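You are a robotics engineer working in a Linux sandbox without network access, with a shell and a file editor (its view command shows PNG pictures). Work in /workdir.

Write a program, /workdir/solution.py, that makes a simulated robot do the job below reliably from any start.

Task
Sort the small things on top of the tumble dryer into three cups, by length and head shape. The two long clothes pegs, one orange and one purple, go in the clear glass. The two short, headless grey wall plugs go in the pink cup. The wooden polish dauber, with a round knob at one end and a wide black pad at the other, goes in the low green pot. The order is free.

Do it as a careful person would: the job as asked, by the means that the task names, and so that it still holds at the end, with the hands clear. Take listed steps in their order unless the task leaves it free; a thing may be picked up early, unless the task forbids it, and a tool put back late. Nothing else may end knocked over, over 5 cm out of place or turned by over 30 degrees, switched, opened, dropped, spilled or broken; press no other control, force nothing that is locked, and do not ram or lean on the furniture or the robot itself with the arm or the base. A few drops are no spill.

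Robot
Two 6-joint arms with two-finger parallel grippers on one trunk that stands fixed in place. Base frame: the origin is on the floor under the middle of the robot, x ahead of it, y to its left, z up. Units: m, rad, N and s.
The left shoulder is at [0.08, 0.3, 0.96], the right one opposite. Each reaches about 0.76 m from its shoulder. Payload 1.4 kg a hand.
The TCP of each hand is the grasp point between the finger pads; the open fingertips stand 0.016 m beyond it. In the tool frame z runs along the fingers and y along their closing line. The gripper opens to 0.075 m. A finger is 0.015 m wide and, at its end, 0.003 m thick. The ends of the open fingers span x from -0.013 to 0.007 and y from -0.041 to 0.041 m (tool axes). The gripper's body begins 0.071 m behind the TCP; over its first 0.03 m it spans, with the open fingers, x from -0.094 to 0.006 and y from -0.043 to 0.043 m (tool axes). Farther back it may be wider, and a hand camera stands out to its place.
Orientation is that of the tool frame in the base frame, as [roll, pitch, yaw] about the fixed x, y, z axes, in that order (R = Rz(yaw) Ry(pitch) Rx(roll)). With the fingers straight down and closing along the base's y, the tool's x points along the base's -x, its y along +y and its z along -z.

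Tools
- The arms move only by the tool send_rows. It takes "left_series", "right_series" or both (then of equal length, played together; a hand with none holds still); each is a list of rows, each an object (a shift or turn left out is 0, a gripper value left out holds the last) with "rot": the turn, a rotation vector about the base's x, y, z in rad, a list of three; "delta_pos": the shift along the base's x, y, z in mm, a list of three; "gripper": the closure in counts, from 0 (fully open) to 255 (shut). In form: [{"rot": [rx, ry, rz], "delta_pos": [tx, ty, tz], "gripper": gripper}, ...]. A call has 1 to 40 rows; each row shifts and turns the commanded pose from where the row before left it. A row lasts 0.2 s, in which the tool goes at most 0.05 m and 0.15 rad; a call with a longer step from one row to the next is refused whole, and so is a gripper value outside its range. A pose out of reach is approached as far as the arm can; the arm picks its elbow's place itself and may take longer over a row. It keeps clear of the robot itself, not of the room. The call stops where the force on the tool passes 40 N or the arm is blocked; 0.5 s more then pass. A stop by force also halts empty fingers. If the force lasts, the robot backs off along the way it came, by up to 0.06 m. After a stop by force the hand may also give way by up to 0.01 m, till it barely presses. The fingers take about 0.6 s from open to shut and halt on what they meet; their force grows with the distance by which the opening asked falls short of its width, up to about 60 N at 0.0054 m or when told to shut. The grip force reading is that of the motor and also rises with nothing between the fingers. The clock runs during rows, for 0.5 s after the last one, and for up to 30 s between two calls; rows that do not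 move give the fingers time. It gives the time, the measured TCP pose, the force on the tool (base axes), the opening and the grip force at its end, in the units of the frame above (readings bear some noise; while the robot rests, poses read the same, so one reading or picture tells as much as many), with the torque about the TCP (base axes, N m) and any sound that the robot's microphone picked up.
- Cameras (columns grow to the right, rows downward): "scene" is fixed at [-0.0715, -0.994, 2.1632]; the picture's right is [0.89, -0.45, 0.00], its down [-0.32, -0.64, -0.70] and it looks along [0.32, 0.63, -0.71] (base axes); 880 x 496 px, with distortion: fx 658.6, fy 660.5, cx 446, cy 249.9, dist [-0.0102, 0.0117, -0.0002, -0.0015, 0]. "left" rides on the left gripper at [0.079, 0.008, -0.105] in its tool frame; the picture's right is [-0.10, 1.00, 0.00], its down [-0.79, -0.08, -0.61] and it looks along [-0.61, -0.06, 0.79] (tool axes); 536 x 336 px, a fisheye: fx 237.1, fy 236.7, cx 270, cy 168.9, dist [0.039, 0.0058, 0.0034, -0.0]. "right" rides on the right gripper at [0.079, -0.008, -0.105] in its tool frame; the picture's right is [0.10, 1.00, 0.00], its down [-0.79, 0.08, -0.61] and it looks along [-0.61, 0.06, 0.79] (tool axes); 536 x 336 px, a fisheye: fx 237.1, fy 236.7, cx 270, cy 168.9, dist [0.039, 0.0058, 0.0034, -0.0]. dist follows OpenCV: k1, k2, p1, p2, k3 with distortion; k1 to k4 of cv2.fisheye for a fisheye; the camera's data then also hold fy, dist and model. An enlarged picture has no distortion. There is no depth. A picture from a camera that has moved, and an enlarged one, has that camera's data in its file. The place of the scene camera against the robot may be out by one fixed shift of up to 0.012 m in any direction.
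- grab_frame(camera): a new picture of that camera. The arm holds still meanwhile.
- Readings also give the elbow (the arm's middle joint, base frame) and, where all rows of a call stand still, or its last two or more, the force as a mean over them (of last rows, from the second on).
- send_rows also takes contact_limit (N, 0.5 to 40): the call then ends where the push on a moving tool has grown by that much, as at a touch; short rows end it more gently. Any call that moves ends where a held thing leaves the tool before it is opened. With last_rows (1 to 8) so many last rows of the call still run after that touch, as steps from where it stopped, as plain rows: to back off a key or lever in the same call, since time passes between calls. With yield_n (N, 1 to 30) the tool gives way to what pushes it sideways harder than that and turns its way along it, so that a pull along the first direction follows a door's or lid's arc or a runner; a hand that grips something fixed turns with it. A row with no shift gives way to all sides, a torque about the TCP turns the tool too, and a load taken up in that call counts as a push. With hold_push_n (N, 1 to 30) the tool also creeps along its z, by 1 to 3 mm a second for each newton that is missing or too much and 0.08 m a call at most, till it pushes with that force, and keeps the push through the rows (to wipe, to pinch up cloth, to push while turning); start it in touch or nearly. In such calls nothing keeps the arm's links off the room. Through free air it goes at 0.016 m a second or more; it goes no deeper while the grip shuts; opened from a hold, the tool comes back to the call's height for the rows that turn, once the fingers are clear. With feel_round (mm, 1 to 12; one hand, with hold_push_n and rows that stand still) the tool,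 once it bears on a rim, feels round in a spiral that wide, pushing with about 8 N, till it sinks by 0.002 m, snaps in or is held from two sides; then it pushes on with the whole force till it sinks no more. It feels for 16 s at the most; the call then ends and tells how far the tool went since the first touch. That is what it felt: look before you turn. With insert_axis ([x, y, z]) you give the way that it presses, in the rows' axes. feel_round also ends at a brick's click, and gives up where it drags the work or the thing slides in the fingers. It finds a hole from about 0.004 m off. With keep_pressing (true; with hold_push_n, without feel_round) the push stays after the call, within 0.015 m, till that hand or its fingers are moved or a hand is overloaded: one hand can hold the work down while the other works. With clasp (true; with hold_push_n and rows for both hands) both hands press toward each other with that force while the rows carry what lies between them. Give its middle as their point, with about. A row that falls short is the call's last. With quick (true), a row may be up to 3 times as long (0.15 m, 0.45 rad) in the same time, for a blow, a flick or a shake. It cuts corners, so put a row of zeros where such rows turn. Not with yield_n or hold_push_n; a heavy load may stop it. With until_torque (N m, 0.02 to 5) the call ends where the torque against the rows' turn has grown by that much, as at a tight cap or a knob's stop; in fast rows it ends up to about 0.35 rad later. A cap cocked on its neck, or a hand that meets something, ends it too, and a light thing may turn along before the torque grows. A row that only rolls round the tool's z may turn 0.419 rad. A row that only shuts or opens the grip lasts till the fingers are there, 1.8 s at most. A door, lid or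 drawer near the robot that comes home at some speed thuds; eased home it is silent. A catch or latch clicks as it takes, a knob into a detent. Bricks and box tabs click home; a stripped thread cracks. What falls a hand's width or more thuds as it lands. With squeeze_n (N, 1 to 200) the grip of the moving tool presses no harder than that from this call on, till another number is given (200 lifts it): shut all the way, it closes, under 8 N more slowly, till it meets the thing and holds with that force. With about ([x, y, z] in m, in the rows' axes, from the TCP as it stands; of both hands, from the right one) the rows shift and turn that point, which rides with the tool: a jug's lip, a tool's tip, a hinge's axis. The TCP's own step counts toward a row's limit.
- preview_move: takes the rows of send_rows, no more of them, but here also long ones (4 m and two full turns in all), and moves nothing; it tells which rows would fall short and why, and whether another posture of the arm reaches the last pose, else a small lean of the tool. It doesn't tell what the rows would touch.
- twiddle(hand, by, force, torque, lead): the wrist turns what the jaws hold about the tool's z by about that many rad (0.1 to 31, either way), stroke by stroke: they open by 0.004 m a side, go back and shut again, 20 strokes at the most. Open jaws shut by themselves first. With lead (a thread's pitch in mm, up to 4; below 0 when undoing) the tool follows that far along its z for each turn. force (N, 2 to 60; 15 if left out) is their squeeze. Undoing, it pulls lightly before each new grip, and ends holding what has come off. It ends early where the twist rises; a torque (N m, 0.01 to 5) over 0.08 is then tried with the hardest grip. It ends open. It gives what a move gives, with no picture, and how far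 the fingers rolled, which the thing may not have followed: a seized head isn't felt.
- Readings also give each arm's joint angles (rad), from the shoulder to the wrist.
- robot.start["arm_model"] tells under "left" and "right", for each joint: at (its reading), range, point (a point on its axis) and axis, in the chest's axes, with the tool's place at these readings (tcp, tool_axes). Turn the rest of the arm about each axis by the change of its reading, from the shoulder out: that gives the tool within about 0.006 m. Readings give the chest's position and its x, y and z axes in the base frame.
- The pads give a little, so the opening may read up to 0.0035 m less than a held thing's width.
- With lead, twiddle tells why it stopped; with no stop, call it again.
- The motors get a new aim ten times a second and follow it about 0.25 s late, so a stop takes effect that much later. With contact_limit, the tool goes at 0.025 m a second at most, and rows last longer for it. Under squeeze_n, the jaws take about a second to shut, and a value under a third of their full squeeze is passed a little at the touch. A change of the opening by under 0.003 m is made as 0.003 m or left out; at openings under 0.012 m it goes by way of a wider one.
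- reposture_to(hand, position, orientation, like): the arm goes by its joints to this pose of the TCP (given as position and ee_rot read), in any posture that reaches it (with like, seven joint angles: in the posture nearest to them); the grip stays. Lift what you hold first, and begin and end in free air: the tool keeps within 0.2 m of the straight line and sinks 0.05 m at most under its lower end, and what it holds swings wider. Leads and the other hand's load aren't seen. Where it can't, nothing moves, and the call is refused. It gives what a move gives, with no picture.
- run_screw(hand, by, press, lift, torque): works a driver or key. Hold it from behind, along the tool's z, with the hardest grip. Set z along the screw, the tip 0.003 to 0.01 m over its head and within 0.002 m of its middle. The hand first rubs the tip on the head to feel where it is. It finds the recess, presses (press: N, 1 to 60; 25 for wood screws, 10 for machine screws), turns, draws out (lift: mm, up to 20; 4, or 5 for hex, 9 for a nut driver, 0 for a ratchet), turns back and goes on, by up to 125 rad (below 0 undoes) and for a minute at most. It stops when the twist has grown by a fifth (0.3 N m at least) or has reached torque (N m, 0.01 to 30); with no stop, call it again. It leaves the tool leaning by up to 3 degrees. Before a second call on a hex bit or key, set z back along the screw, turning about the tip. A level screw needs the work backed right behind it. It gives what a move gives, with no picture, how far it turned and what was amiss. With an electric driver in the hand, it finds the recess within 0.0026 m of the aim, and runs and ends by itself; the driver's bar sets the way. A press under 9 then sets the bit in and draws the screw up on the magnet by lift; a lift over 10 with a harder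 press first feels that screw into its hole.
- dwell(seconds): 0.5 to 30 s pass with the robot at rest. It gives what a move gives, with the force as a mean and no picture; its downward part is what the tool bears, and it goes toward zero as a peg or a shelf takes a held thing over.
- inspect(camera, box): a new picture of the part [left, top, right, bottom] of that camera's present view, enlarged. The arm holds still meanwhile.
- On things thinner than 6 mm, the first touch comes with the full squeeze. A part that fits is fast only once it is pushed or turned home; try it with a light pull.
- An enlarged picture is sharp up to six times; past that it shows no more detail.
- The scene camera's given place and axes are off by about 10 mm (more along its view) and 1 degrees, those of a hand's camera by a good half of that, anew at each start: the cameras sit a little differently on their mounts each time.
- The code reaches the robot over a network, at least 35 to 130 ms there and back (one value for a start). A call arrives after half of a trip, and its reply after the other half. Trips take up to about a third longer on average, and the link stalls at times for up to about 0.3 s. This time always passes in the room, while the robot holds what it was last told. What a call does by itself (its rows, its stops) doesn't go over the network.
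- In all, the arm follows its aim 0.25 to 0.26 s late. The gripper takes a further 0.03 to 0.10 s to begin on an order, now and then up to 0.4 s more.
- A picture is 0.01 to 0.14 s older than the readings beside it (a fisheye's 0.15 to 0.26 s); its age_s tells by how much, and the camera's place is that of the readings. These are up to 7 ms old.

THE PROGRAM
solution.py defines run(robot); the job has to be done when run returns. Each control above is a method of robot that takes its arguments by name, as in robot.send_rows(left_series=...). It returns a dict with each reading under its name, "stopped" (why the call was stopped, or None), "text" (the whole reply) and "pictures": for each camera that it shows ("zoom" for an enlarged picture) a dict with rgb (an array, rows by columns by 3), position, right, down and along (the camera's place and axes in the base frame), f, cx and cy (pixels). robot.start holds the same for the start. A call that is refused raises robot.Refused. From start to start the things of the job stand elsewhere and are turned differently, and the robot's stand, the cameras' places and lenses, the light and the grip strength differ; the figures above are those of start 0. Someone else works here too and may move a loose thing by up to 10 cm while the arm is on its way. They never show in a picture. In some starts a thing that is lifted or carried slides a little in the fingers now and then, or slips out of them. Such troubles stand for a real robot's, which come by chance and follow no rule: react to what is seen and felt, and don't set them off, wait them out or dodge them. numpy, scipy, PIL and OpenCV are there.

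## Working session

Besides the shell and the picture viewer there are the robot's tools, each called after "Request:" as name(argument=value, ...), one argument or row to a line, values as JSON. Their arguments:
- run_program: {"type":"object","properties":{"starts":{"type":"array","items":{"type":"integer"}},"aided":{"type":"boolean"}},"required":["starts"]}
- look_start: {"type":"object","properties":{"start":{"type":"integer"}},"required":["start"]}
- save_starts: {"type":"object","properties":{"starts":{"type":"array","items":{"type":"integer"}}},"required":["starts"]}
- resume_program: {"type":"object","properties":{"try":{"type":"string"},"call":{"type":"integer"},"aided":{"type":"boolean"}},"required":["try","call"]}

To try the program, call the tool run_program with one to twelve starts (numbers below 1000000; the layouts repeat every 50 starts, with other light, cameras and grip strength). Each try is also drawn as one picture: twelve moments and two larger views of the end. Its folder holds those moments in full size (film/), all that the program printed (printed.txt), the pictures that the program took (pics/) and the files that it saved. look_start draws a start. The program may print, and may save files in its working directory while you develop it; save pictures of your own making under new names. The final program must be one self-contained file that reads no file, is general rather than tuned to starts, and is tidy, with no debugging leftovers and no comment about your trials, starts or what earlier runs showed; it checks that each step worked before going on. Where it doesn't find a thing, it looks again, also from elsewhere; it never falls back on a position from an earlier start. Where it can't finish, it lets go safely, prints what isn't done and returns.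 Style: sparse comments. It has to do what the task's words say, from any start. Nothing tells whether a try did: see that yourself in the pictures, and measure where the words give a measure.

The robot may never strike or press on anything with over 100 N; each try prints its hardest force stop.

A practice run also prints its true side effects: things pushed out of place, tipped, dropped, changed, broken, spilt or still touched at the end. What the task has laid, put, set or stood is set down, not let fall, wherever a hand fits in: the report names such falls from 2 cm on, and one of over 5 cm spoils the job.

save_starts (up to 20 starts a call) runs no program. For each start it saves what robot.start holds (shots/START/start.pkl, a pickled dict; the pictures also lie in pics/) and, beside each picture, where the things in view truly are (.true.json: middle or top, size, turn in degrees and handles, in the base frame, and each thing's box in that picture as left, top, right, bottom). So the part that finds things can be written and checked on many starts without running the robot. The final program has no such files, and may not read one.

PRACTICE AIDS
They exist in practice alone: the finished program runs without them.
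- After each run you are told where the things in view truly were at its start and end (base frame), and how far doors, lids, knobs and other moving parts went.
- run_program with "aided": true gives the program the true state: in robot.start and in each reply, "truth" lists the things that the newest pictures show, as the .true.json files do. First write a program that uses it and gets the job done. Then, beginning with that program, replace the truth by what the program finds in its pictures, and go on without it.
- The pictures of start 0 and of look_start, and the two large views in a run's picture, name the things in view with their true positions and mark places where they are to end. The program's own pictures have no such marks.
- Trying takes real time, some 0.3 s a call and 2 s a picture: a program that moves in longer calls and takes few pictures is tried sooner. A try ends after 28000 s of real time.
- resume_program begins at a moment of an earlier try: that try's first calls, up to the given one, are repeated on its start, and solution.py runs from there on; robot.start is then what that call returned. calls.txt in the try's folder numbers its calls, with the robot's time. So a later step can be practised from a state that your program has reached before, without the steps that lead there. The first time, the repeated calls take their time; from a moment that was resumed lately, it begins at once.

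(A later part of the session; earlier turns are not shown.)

```bash
cd /workdir; ls; ls runs; wc -l src/*.py; cat src/build.sh; cat src/e_job.py
```

```text
dev
pics
runs
shots
solution.py
src
start0
003_start4
004_start1
004_start8
005_start4
006_start0
006_start10
006_start12
006_start14
006_start15
006_start17
006_start2
006_start3
006_start30
006_start4
006_start5
006_start7
007_start0
007_start3
008_start1
008_start10
008_start15
008_start21
008_start22
008_start30
008_start31
008_start4
008_start5
008_start8
009_start0
010_start0
011_start15
011_start21
011_start51
011_start54
011_start60
011_start63
011_start68
011_start72
011_start80
011_start81
012_start110
012_start118
012_start130
012_start131
012_start2
012_start55
012_start83
012_start9
  112 src/a_base.py
  197 src/b_cal.py
  238 src/c_things.py
  238 src/d_arm.py
  295 src/e_job.py
   62 src/z_dev.py
 1142 total
#!/bin/bash
cd /workdir/src; cat a_base.py b_cal.py c_things.py d_arm.py e_job.py > /workdir/dev/final.py
cat /workdir/dev/final.py z_dev.py > /workdir/dev/devsol.py
if [ "$1" = final ]; then cp /workdir/dev/final.py /workdir/solution.py; else cp /workdir/dev/devsol.py /workdir/solution.py; fi


# ---------------------------------------------------------------- the job

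class Job:
    def __init__(self, robot):
        self.robot, self.reply = robot, robot.start
        self.calibration = Calibration()
        self.arms = [Arm(self, side) for side in SIGN]
        self.fixtures = {name: Thing(name, kind) for name, kind in KINDS.items() if not kind.grips}
        self.items = [Thing(name, KINDS[name]) for name in ("dauber", "orange peg", "purple peg", "plug", "plug")]
        self.middle, self.held = None, None
        self.random = np.random.default_rng(0)

    def cup_of(self, thing):
        return self.fixtures[GOALS[thing.name]]

    def obstacles(self, *apart):
        carried = self.held and self.held.thing
        return [t for t in [*self.fixtures.values(), *self.items] if t.pose is not None and t not in (carried, *apart)]

    def exposure(self, places):
        """A cost for carrying the held thing near the top's edge or over a wrong cup."""
        cost = 40 * np.maximum(np.abs(places[:, :2] - self.middle).max(1) - HALF_TOP + 0.04, 0)
        for cup in self.obstacles(self.cup_of(self.held.thing)):
            if cup.kind.hollow:
                cost += 3 * np.clip(2.2 - np.linalg.norm(places[:, :2] - cup.pose[:2], axis=1) / cup.kind.solid[2], 0, 1)
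        return cost.mean()

    # Looking

    def picture(self, arm):
        view = View(self.robot.grab_frame(camera=arm.side)["pictures"][arm.side], arm.side, self.reply, arm.params, arm.load)
        if len(self.calibration.views) < 36:
            self.calibration.add(view)
            if self.middle is not None:
                self.calibration.solve([0.006, 0.003, 0.002])
        if self.middle is not None:
            view.confine(self.middle)
        return view

    def make_way(self, arm):
        for other in self.arms:
            if other is not arm:
                other.travel(other.mirrored(PARK))

    def look_round(self, afresh):
        """Pictures of the whole top by both hands: from the usual places, or from new ones."""
        views = []
        for arm in self.arms:
            self.make_way(arm)
            for q, part in zip(arm.mirrored(SURVEY), PARTS * [1, SIGN[arm.side]]):
                arm.travel(self.viewpoint(arm, self.middle + part, views) if afresh else q)
                arm.grip(0)
                views.append(self.picture(arm))
        return views

    def survey(self):
        views = self.look_round(False)
        if self.middle is None:
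            self.calibrate(views)
        self.take_stock(views)
        for _ in range(2):
            if any(not t.done and not (t.seen and self.cup_of(t).seen) for t in self.items):
                self.take_stock(self.look_round(True), anew=False)

    def calibrate(self, views):
        calibration = self.calibration
        for side in SIGN:
            calibration.add(View(self.robot.start["pictures"][side], side, self.robot.start, calibration.params[side]))
            calibration.add_tip([v for v in views if v.side == side])
        calibration.solve([0.06, 0.06, 0.03, 0.03, 0.015, 0.015, 0.008, 0.004, 0.004] + [0.002] * 5)
        self.middle = find_top(views)
        for v in views:
            v.develop(calibration.params[v.side])
            v.confine(self.middle)
        self.take_stock(views)
        for thing in self.obstacles():
            if thing.kind.yaws != FACING:
                level = TABLE + thing.kind.shape[thing.kind.dark:, :, 2].mean()
                matches = [(v, fit(thing.kind, [v], thing.pose, 0.01)) for v in views
                           if np.linalg.norm(thing.pose[:2] - v.at[:2]) < 1.5 * (v.at[2] - level)]
                calibration.add_sightings([(v, np.r_[m.pose[:2], level]) for v, m in matches if m.score > 0.35 and m.share > 0.7])
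        calibration.solve([0.004, 0.002, 0.002, 0.002])

    def take_stock(self, views, anew=True):
        """Find what stands on the top, and see which of the coloured things are in their cups."""
        things = {t: t.pose for t in [*self.fixtures.values(), *sorted(self.items, key=lambda t: t.done)] if anew or not t.seen}
        for thing in things:
            thing.pose = None
        for thing, last in things.items():
            self.locate(thing, views)
            if thing.seen:
                thing.done = False
            elif thing not in self.items:
                thing.pose = last
            elif thing.kind.cue in HUES and self.cup_of(thing).pose is not None:
                thing.done = colour_inside(thing, self.cup_of(thing), views) > (0.25 if thing.done else 0.5)

    def locate(self, thing, views):
        """Look for a thing on the top, where nothing else stands."""
        best, others = 1.2 if thing.done else 1.0, self.obstacles()
        for kind in (KINDS[name] for name in KINDS if name.endswith(thing.name)):
            for match in search(kind, views, self.middle, HALF_TOP):
                spot = np.r_[match.pose[:2], TABLE][None]
                if match.score / kind.least > best and np.abs(spot[0, :2] - self.middle).max() < HALF_TOP:
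                    if clearance(spot, others) > 0.008:
                        best, thing.kind, thing.pose = match.score / kind.least, kind, match.pose
        thing.seen = thing.pose is not None

    def viewpoint(self, arm, place, taken):
        """Joint readings from which the hand's camera sees a place well, and from a new side."""
        q = arm.mirrored(self.random.uniform([-1.1, -0.4, BENT, -0.3, -0.7, -1.9], [0.6, 1.1, 2.4, 1.42, 0.7, 1.9], (40000, 6)))
        p, R = arm.pose(q)
        at, axes = next(v for v in self.calibration.views if v.side == arm.side).in_tool(arm.params)
        at = p + R @ at
        sight = np.r_[place, TABLE] - at
        off = np.linalg.norm(np.einsum("ni,nij->nj", unit(sight), R @ axes) - unit(np.array([0, -0.33, 1])), axis=1)
        cost = 6 * off + 8 * np.linalg.norm(sight, axis=1) + 3 * unit(sight)[:, 2] + 0.3 * np.linalg.norm(q - arm.q, axis=1)
        for v in taken:
            cost += 20 * np.maximum(0.1 - np.linalg.norm(at - v.at, axis=1), 0)
        few = np.argsort(np.where(p[:, 2] > SAFE + 0.01, cost, np.inf))[:150]
        cloud = placed(arm.points()[::2], p[few], R[few])
        cost = cost[few] + crowding(clearance(cloud, self.obstacles()), 0.04) + np.where(cloud[..., 2].min(1) < SAFE, 1000, 0)
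        if self.held:
            cost += [self.exposure(spot[None]) for spot in p[few]]
        return q[few[cost.argmin()]]

    def check_place(self, arm, thing, shift):
        """How far a close look places a thing from its pose; the given shift if the look cannot tell."""
        match = fit(thing.kind, [self.picture(arm)], thing.pose, 0.014, 0.01)
        if match.share < 0.45:
            return shift
        found, clear = np.r_[(match.pose - thing.pose)[:2], 0], match.score > thing.kind.least
        confirmed = thing.doubted is not None and np.linalg.norm((thing.doubted - thing.pose)[:2]) < 0.01
        if not confirmed and not (clear and np.linalg.norm(found) < 0.011):
            thing.doubted = thing.pose
            raise Trouble(f"the {thing.name} is not seen in its place")
        return found if clear else shift

    # Planning

    def options(self, thing):
        kind = thing.kind
        tilts = np.arange(0, 1.35, 0.12) if kind.yaws == ROUND else np.r_[np.arange(-0.45, 0.8, 0.15), 0.81, 0.85, 0.88]
        for arm, grip, tilt in itertools.product(self.arms, kind.grips, tilts):
            _, p, R, _ = grasp_steps(kind, grip, tilt, kind.widths[0])
            yield Plan(thing, arm, grip, tilt, (kind.shape.reshape(-1, 3) - p[0]) @ R[0])

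    def plan_release(self, plan, limit=100):
        cup = self.cup_of(plan.thing)
        filled = 0.006 * sum(t.done and self.cup_of(t) is cup for t in self.items)
        points = np.vstack([plan.load, hand_points(plan.thing.kind.widths[1])])
        # The thing's long part has to hang down in front of the fingers.
        if plan.grip[0] * np.cos(plan.grip[1]) <= 0:
            return cheapest(plan.arm, cup, release_steps(plan, cup, filled), points, self.obstacles(plan.thing, cup), limit)

    def lay_steps(self, plans):
        """For each plan, the step that lays the thing where it is best taken for its cup, the same way up as it lay."""
        thing, yaws, top = plans[0].thing, np.arange(0, 2 * np.pi, 0.35), Thing("top", None, np.zeros(3))
        spots = grid(self.middle[0] + np.arange(-0.22, 0.1, 0.025), self.middle[1] + np.arange(-0.225, 0.23, 0.025), yaws)
        places, axes, onward = spots * [1, 1, 0], turn(2, spots[:, 2]), np.full(len(spots), HOPELESS)
        for then in self.options(thing):
            if release := self.plan_release(then):
                cost, p, R, rise = (a[0] for a in grasp_steps(thing.kind, then.grip, then.tilt, thing.kind.widths[0]))
                onward = np.minimum(onward, cost + release.cost + then.arm.strain(places + TABLE * UP + axes @ p, axes @ R, rise))
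        if thing.kind.yaws == ROUND:
            onward = onward.reshape(-1, len(yaws)).min(1).repeat(len(yaws))
        cost = onward + crowding(clearance(places[:, None] + TABLE * UP, self.obstacles(thing)), 0.11)
        return [cheapest(plan.arm, top, (cost, places + axes @ plan.grasp.p, axes @ plan.grasp.R, np.full(len(spots), HOVER)),
                         np.vstack([plan.load, hand_points(plan.opening)]), self.obstacles(thing)) for plan in plans]

    def plan(self, thing):
        """The best grasp with its release, or the best grasp to lay the thing elsewhere first."""
        plans = []
        for plan in self.options(thing):
            for opening in thing.kind.widths[:2]:
                steps = grasp_steps(thing.kind, plan.grip, plan.tilt, opening)
                if grasp := cheapest(plan.arm, thing, steps, hand_points(opening), self.obstacles(), plan.grasp.cost if plan.grasp else 100):
                    plan.grasp, plan.opening = grasp, opening
            plans += [plan] if plan.grasp else []
        plans.sort(key=lambda plan: plan.grasp.cost)
        best, limit = None, HOPELESS
        for plan in plans:
            if plan.grasp.cost < limit and (release := self.plan_release(plan, limit - plan.grasp.cost)):
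                best, limit = replace(plan, release=release), plan.grasp.cost + release.cost
        if plans and limit > DETOUR + plans[0].grasp.cost + 1:
            for plan, lay in zip(plans, self.lay_steps(plans[:5])):
                if lay and (cost := DETOUR * thing.tries + plan.grasp.cost + lay.cost) < limit:
                    best, limit = plan, cost
        if not best:
            raise Trouble(f"no way is found to take the {thing.name} to the {GOALS[thing.name]}")
        return best

    # Doing

    def approach(self, arm, thing, step, opening=None):
        """Come down to just above a step's pose, looking on the way; gives that pose as the looks correct it."""
        p, R = step.at(thing)
        arm.travel(arm.upward(p + step.rise * UP, R)[-1])
        if opening:
            arm.grip(opening)
        shift = self.check_place(arm, thing, np.zeros(3))
        arm.follow(arm.upward(p + shift + step.rise * UP, R)[::-1], 0.018)
        shift = self.check_place(arm, thing, shift)
        thing.doubted = None
        return p + shift, R

    def check_hold(self):
        if self.held.arm.width < EMPTY:
            raise Trouble(f"the {self.held.thing.name} has slipped out")

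    def open_and_rise(self, arm, opening, rise):
        self.held = None
        arm.grip(opening)
        p, R = arm.pose()
        arm.line(p + rise * UP, R)

    def take(self, thing):
        plan = self.plan(thing)
        arm, (least, most), lying = plan.arm, thing.kind.widths[2:], thing.kind.yaws != ROUND
        self.make_way(arm)
        p, R = self.approach(arm, thing, plan.grasp, plan.opening)
        arm.line(p + (0.016 if lying else 0.022) * UP, R, tries=3)
        arm.line(p - 0.004 * lying * UP, R, 0.006, 1 if lying else 2)
        self.held = plan
        arm.grip(0)
        if not least < arm.width < most:
            self.open_and_rise(arm, plan.opening, HOVER)
            raise Trouble(f"the fingers missed the {thing.name}")
        arm.line(p + HOVER * UP, R, 0.008)
        self.check_hold()

    def deliver(self):
        plan = self.held
        thing, arm, cup = plan.thing, plan.arm, self.cup_of(plan.thing)
        p, R = self.approach(arm, cup, plan.release)
        self.check_hold()
        arm.line(p + plan.release.rise * UP, R, tries=3)
        arm.line(p + 0.012 * UP, R, 0.01)
        arm.line(p, R, 0.005, 2)
        self.check_hold()
        thing.done, thing.seen, thing.pose = True, False, None
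        self.open_and_rise(arm, thing.kind.widths[1], plan.release.rise)

    def put_down(self):
        """Lay what is still held on a free spot, or else back where it was."""
        plan = self.held
        if plan and plan.arm.width > EMPTY:
            arm, (step,) = plan.arm, self.lay_steps([plan])
            p, R = (step.p + TABLE * UP, step.R) if step else plan.grasp.at(plan.thing)
            above = arm.upward(p + HOVER * UP, R)
            arm.travel(above[-1])
            arm.follow(above[::-1], 0.018)
            arm.line(p - 0.002 * UP, R, 0.006)
            self.open_and_rise(arm, plan.opening, HOVER)
        self.held = None

    def next_thing(self):
        ready = [t for t in self.items if t.seen and self.cup_of(t).seen and t.tries < 6]
        return min(ready, key=lambda t: t.tries, default=None)

    def work(self):
        """Sort what there is, then look at the top again, until a look finds nothing left to do."""
        for _ in range(16):
            try:
                self.put_down()
                self.survey()
                if not self.next_thing():
                    break
                while thing := self.next_thing():
                    thing.tries += 1
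                    self.take(thing)
                    if not self.held.release:
                        break
                    self.deliver()
            except (Trouble, self.robot.Refused) as trouble:
                print(f"Looking again: {trouble}")

    def finish(self):
        try:
            self.put_down()
            self.make_way(None)
        except (Trouble, self.robot.Refused) as trouble:
            print(f"The hands are not clear: {trouble}")
        for thing in self.items:
            if not thing.done:
                where = "was not found" if thing.pose is None else "is still on the top"
                print(f"Not done: the {thing.name} for the {GOALS[thing.name]} {where}")


def run(robot):
    job = Job(robot)
    job.work()
    job.finish()
```

```bash
cd /workdir; cat src/d_arm.py; cat src/z_dev.py
```

```text
# ---------------------------------------------------------------- moving

class Trouble(Exception):
    """A step did not work out; the job looks round and goes on."""


def clearance(points, things):
    """The least distance of each set of points from these things; small flat ones count as a little farther."""
    least = np.full(points.shape[:-2], np.inf)
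    flat, height = (points[..., 0] + 1j * points[..., 1]).astype(np.complex64), (points[..., 2] - TABLE).astype(np.float32)
    for thing in things:
        a, b, radius, top = thing.kind.solid
        d = (flat - np.complex64(complex(*thing.pose[:2]))) * np.complex64(np.exp(-1j * thing.pose[2]))
        beside = np.hypot(np.maximum(np.abs(d.real) - a, 0), np.maximum(np.abs(d.imag) - b, 0)) - radius
        gap = np.hypot(np.maximum(beside, 0), np.maximum(height - top, 0))
        least = np.minimum(least, gap.min(-1) + (0.006 if top < 0.02 else 0))
    return least


def crowding(gap, wanted=0.022):
    return np.where(gap < 0.002, 1000, 6 * np.maximum(1 - gap / wanted, 0) ** 2 + 4000 * np.maximum(0.007 - gap, 0))


class Arm:
    def __init__(self, job, side):
        self.job, self.side = job, side
        self.sent, self.slip = self.q, np.zeros(6)

    @property
    def q(self):
        return inverse(self.side, *pose_of(self.job.reply, self.side))

    @property
    def width(self):
        return self.job.reply[self.side + "_width"]

    @property
    def load(self):
        return self.job.held.load if self.job.held and self.job.held.arm is self else None

    @property
    def params(self):
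        return self.job.calibration.params[self.side]

    def mirrored(self, q):
        return q * [SIGN[self.side], 1, 1, 1, SIGN[self.side], SIGN[self.side]]

    def pose(self, q=None):
        return true_pose(self.side, self.q if q is None else q, self.params)

    def joints(self, p, R):
        """The readings at which the hand truly has this pose, and by how much they pass the joints' limits."""
        true = inverse(self.side, p - arm_shift(self.side, self.params), R)
        q = true - joint_error(true - joint_error(true, self.params), self.params)
        return q, np.maximum(np.maximum(LOW - np.minimum(q, true), np.maximum(q, true) - HIGH), 0).sum(-1)

    def strain(self, p, R, rise):
        """A cost for the arm's postures at a pose and at rise above it."""
        (q, excess), (risen, more) = self.joints(p, R), self.joints(p + np.multiply.outer(rise, UP), R)
        elbow = np.minimum(q[:, 2], risen[:, 2])
        cost = 0.4 * q[:, 4] ** 2 + 0.08 * q[:, 5] ** 2 + 3 * np.maximum(0.95 - elbow, 0) + 25 * np.maximum(BENT - elbow, 0)
        return np.where(excess + more > 0, np.inf, cost)

    def points(self):
        return np.vstack([hand_points(self.width)] + ([] if self.load is None else [self.load]))

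    def send(self, rows, **options):
        for k in range(0, len(rows), 40):
            self.job.reply = self.job.robot.send_rows(**{self.side + "_series": rows[k:k + 40]}, **options)
            if self.job.reply["stopped"]:
                self.sent, self.slip = self.q, np.zeros(6)
                raise Trouble(self.job.reply["stopped"])

    def grip(self, width):
        if abs(width - self.width) > 0.002:
            self.send([{"gripper": int(np.clip(round(255 * (1 - width / OPENING)), 0, 255))}], squeeze_n=SQUEEZE)

    def follow(self, path, step=0.035):
        """Move along a path of joint readings. The order leads each joint by its friction; other lag fades on the way."""
        def steps(q):
            p, R = forward(self.side, q)
            return np.diff(p, axis=0), Rotation.from_matrix(R[1:] @ R[:-1].transpose(0, 2, 1)).as_rotvec()

        path = np.vstack([self.q, path])
        path = np.vstack([np.linspace(a, b, 4, endpoint=False) for a, b in zip(path, path[1:])] + [path[-1]])
        slips = np.array(list(itertools.accumulate(np.diff(path, axis=0), lambda s, dq: np.clip(s + dq / 0.003, -1, 1), initial=self.slip)))
        way = np.r_[0, np.cumsum(np.linalg.norm(steps(path)[0], axis=1))][:, None]
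        # A share of the other lag is put down to not knowing just where the order stands.
        lag = 0.8 * (self.sent - path[0] - FRICTION * self.slip)
        orders = path + FRICTION * slips + lag * np.exp(-way / 0.02)
        shift, spun = (np.linalg.norm(s, axis=1) for s in steps(orders))
        time = np.r_[0, np.cumsum(np.maximum(shift / step, spun / (3.8 * step)) + 1e-9)]
        marks = np.linspace(0, time[-1], int(time[-1]) + 2)
        rows = [{"delta_pos": (1000 * a).tolist(), "rot": b.tolist()}
                for a, b in zip(*steps(np.column_stack([np.interp(marks, time, joint) for joint in orders.T])))]
        self.sent, self.slip = orders[-1], slips[-1]
        self.send(rows + [{}])

    def line(self, p, R, step=0.012, tries=1):
        """Go straight to a pose, and with more tries make up for what is left."""
        for k in range(tries):
            here, axes = self.pose()
            if k and np.linalg.norm((p - here) * [1, 1, 0.5]) < 0.0018:
                break
            t = np.linspace(0, 1, int(np.linalg.norm(p - here) / 0.01) + 2)[1:, None]
            q = self.joints(here + t * (p - here), spin(t * Rotation.from_matrix(R @ axes.T).as_rotvec()) @ axes)[0]
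            self.follow(np.clip(q, LOW - 0.02, HIGH + 0.02), step)

    def upward(self, p, R):
        """The path straight up from a pose till all is above the cups; the hand tilts outward to keep the elbow bent."""
        points, path, extra, start = self.points(), [], 0.0, self.joints(p, R)[0]
        lowest = points[(points @ R[2]).argmin()]
        for height in np.arange(0, 0.25, 0.008):
            extras = extra + np.arange(0, 0.2, 0.01)
            axes = spin(-extras[:, None] * turn(2, start[0])[:, 1]) @ R
            q, excess = self.joints(p + (R - axes) @ lowest + height * UP, axes)
            k = np.argmin(excess + np.maximum(min(start[2] - 0.001, BENT) - q[:, 2], 0))
            extra = extras[k]
            path.append(np.clip(q[k], LOW, HIGH))
            if placed(points, *self.pose(path[-1]))[:, 2].min() > SAFE:
                break

    def travel(self, goal):
        """Rise, then go to these joint readings on a bow that keeps off things and keeps a load over the top."""
        rise = self.upward(*self.pose())
        t = np.linspace(0, 1, 25)[:, None]
        bows = grid([0, -0.2, 0.2], [0, -0.08, -0.16, -0.3, -0.5, 0.2], [0, 0.25, 0.5, 0.8, -0.25], [0, -0.25], [0], [0])
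        points, best = self.points()[::3], (np.inf, None)
        for bow in sorted(bows, key=np.linalg.norm):
            if np.linalg.norm(bow) > best[0]:
                break
            path = np.clip(rise[-1] + t * (goal - rise[-1]) + np.sin(np.pi * t) * bow, LOW, HIGH)
            p, R = self.pose(path)
            cloud = placed(points, p, R)
            low = cloud[..., 2].min(-1)
            cost = np.linalg.norm(bow) + 100 * max(min(SAFE - 0.004, low[0], low[-1]) - 0.002 - low.min(), 0)
            cost += np.mean(crowding(clearance(cloud, self.job.obstacles()), 0.03))
            if self.load is not None:
                cost += self.job.exposure(placed(self.load, p, R).mean(1)) + 5 * np.mean(np.maximum(low - SAFE, 0))
            if cost < best[0]:
                best = cost, path
        if len(rise) > 2:
            self.follow(rise[1:], 0.02)
        if np.abs(goal - self.q).max() > 0.03:
            self.follow(best[1][1:], 0.038 if self.load is None else 0.028)


# ---------------------------------------------------------------- planning

SQUEEZE = 20
EMPTY = 0.003
HOVER = 0.03
KNOB = 0.074
DETOUR, HOPELESS = 3, 60.0    # costs: of laying a thing down on the way, and of a plan not worth trying


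@dataclass
class Step:
    """A pose of the hand against a thing, to be reached straight down from rise above it."""
    cost: float
    p: np.ndarray
    R: np.ndarray
    rise: float

    def at(self, thing):
        origin, axes = thing.frame()
        return origin + axes @ self.p, axes @ self.R


@dataclass
class Plan:
    thing: Thing
    arm: Arm
    grip: tuple
    tilt: float
    load: np.ndarray        # the thing's points in the tool frame
    opening: float = None
    grasp: Step = None
    release: Step = None    # None if the thing first has to be laid elsewhere


def cheapest(arm, thing, steps, points, obstacles, limit=100):
    """Of these steps (costs, places, axes, rises), the cheapest that the arm reaches with the hand clear."""
    cost, p, R, rise = steps
    origin, axes = thing.frame()
    at, turned = origin + p @ axes.T, axes @ R
    cost, best = cost + arm.strain(at, turned, rise), None
    for k in np.argsort(cost)[:60]:
        if cost[k] >= limit:
            break
        cloud = placed(points, at[k] + np.linspace(0, 0.09, 4)[:, None] * UP, turned[k])
        body = cloud[0, points[:, 2] < -0.06, 2].min() - TABLE
        overhang = np.abs(cloud[0, cloud[0, :, 2] < TABLE + 0.004, :2] - arm.job.middle).max(initial=0) - HALF_TOP
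        total = cost[k] + crowding(min(clearance(cloud, obstacles).min(), body)) + np.clip(400 * (overhang + 0.008), 0, 6)
        if total < limit:
            best, limit = Step(total, p[k], R[k], rise[k]), total
    return best


def grasp_steps(kind, grip, tilt, opening):
    """Poses that take a thing at this grip and tilt; the first lies square to it."""
    if kind.yaws == ROUND:
        R = aim(np.arange(0, 2 * np.pi, 0.1), tilt)
        p, cost = KNOB * UP - R @ [-0.003, 0, 0.005], np.full(len(R), 0.5 * tilt ** 2)
    else:
        skew, side = grid(np.outer(np.arange(5), [0.15, -0.15]).ravel()[1:], np.outer(np.arange(4), [0.09, -0.09]).ravel()[1:]).T
        R = aim(grip[1] + np.pi + skew, tilt, side)
        p = [grip[0], 0, 0] - R @ [0, 0, 0.012]
        p[:, 2] = -(R[:, 2] @ grid([FINGER[0, 1], FRONT], [-opening / 2, opening / 2], [FINGER[0, 0]]).T).min(1)
        cost = 18 * skew ** 2 + 60 * side ** 2 + 1.5 * tilt ** 2
    return cost + 100 * (kind.widths[0] - opening), p, R, np.full(len(R), HOVER)


def release_steps(plan, cup, filled):
    """Poses that hold the load as deep in a cup as the hand can go, for each tilt and from each side."""
    (below, above, floor, top), outside, margin = cup.kind.hollow, cup.kind.solid[2], 0.005
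    (hang, tolerance, weight), floor = plan.thing.kind.hang, floor + filled
    tilts = np.arange(-0.3, 1.46, 0.05)
    tilts = tilts[np.abs(tilts - plan.tilt - hang) <= tolerance]
    cloud = placed(np.vstack([plan.load, hand_points(plan.thing.kind.widths[1])]), np.zeros(3), aim(0, tilts))
    load = cloud[:, :len(plan.load)]
    shifts = np.linspace(-0.026, 0.026, 27) - load[..., 0].mean(1, keepdims=True)
    radius = np.hypot(cloud[:, None, :, 0] + shifts[..., None], cloud[:, None, :, 1])
    ground = np.interp(radius, [below - margin, above - margin, above - margin + 1e-4, outside + margin, outside + margin + 1e-4],
                       [floor, top, top + margin, top + margin, margin])
    height = (ground - cloud[:, None, :, 2]).max(-1)
    foot = height + load[..., 2].min(1, keepdims=True)
    widest = np.where((cloud[:, None, :, 2] + height[..., None] < top) & (radius < outside), radius, 0).max(-1)
    cost = 70 * (foot - floor) + 40 * widest + np.where(foot > top - 0.012, np.inf, 0)
    cost += (weight * ((tilts - plan.tilt - hang) / tolerance) ** 2 + 2 * np.maximum(tilts - 0.9, 0))[:, None]
    # For each tilt the best shift, and nearer ones in case the cup is hard to reach.
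    k, j = np.unique([(k, j) for pull in (0, 100, 400) for k, j in enumerate((cost + pull * shifts).argmin(1))], axis=0).reshape(-1, 2).T.astype(int)
    yaws = np.arange(-1.6, 1.6, 0.08)[:, None]
    p = np.stack([shifts[k, j] * np.cos(yaws), shifts[k, j] * np.sin(yaws), height[k, j] + 0 * yaws], -1)
    return (cost[k, j] + 0 * yaws).ravel(), p.reshape(-1, 3), aim(yaws, tilts[k]).reshape(-1, 3, 3), (top + 0.014 - foot[k, j] + 0 * yaws).ravel()


# ======== development only
import pickle as _pk, time as _tm
np.set_printoptions(precision=1, suppress=True, linewidth=200)
_LOG, _J = [], []
def _log(*a): _LOG.append(' '.join(map(str, a)))
class _Rec:
    def __init__(s, r): s.r, s.start, s.Refused, s.calls = r, r.start, r.Refused, []
    def __getattr__(s, n):
        def f(**k):
            out = getattr(s.r, n)(**k); s.calls.append((n, k, out)); return out
        return f
def _wrap(cls, name, after):
    f = getattr(cls, name)
    def g(self, *a, **k):
        t0 = _tm.process_time(); out = f(self, *a, **k); after(self, out, _tm.process_time() - t0, *a, **k); return out
    setattr(cls, name, g)
def _mm(p): return np.round(np.asarray(p) * 1000, 1)
def _where(t): return '%s %s%s' % (t.name, None if t.pose is None else np.r_[_mm(t.pose[:2]), np.degrees(t.pose[2])].round().astype(int), '*' * int(t.done))
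def _n(j): return '@%d' % len(j.robot.calls)
def _rel(p):
    r = p.release
    return r and 'rel %.1f tilt %.0f z %.0f foot %.0f' % (r.cost, np.degrees(np.arccos(-r.R[2, 2])), r.p[2] * 1000, 1000 * placed(p.load, r.p, r.R)[:, 2].min())
def _hook():
    _wrap(Job, 'take_stock', lambda j, o, dt, v, **k: _log('STOCK', _n(j), ' | '.join(map(_where, [*j.fixtures.values(), *j.items]))))
    _wrap(Job, 'plan', lambda j, p, dt, t: _log('PLAN', _n(j), t.name, p.arm.side, 'tilt %.0f' % np.degrees(p.tilt), p.grip[0], 'open', p.opening, 'cost %.1f' % p.grasp.cost, _rel(p)))
    _wrap(Arm, 'line', lambda a, o, dt, p, R, *x, **k: _log('   line', _n(a.job), _mm(p), 'err', _mm(a.pose()[0] - p), np.degrees(Rotation.from_matrix(a.pose()[1] @ R.T).as_rotvec()), 'F', a.job.reply[a.side + '_force'], 'w', a.width))
    _wrap(Arm, 'grip', lambda a, o, dt, w: (w or a.width > .002) and _log('   grip', _n(a.job), w, a.width, a.job.reply[a.side + '_grasp_force']))
    _wrap(Job, 'calibrate', lambda j, o, dt, v: _log('CAL', _mm(j.middle), *[np.r_[np.degrees(p[:6]), _mm(p[18:])] for p in j.calibration.params.values()]))
    f0, cp = fit, Job.check_place
    def fit2(kind, views, pose, span, leeway=0.0):
        m = f0(kind, views, pose, span, leeway)
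        if leeway: _log('   see', _n(_J[0]), _J[1].name, 'score %.2f share %.2f' % (m.score, m.share), 'shift', _mm((m.pose - pose)[:2]), 'elbow %.2f' % views[0].q[2])
        return m
    def cp2(j, arm, thing, shift):
        _J[:] = j, thing; return cp(j, arm, thing, shift)
    globals()['fit'], Job.check_place = fit2, cp2
    ci = colour_inside
    def ci2(thing, cup, views):
        out = ci(thing, cup, views); _log('   inside', thing.name, '%.2f' % out); return out
    globals()['colour_inside'] = ci2
    Trouble.__init__ = lambda s, m: (_log('TROUBLE', m), Exception.__init__(s, m))[1]
_hook()
_DROP = True
def _drops():
    f = Arm.follow
    def follow(arm, path, step=0.035):
        h = arm.job.held
        if h and h.arm is arm and h.release and step == 0.028 and not getattr(h.thing, 'dropped', False):
            h.thing.dropped = True; f(arm, path[:arm.job.random.integers(3, 16)], step); arm.grip(0.04); arm.grip(0); raise Trouble('test drop of the ' + h.thing.name)
        f(arm, path, step)
    Arm.follow = follow
if _DROP: _drops()
_run = run
def run(robot):
    rec = _Rec(robot)
    try: _run(rec)
    except BaseException:
        import traceback; _log(traceback.format_exc()); raise
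    finally:
        open('log.txt', 'w').write('\n'.join(_LOG) + '\n'); _pk.dump((robot.start, rec.calls), open('calls.pkl', 'wb'))
```

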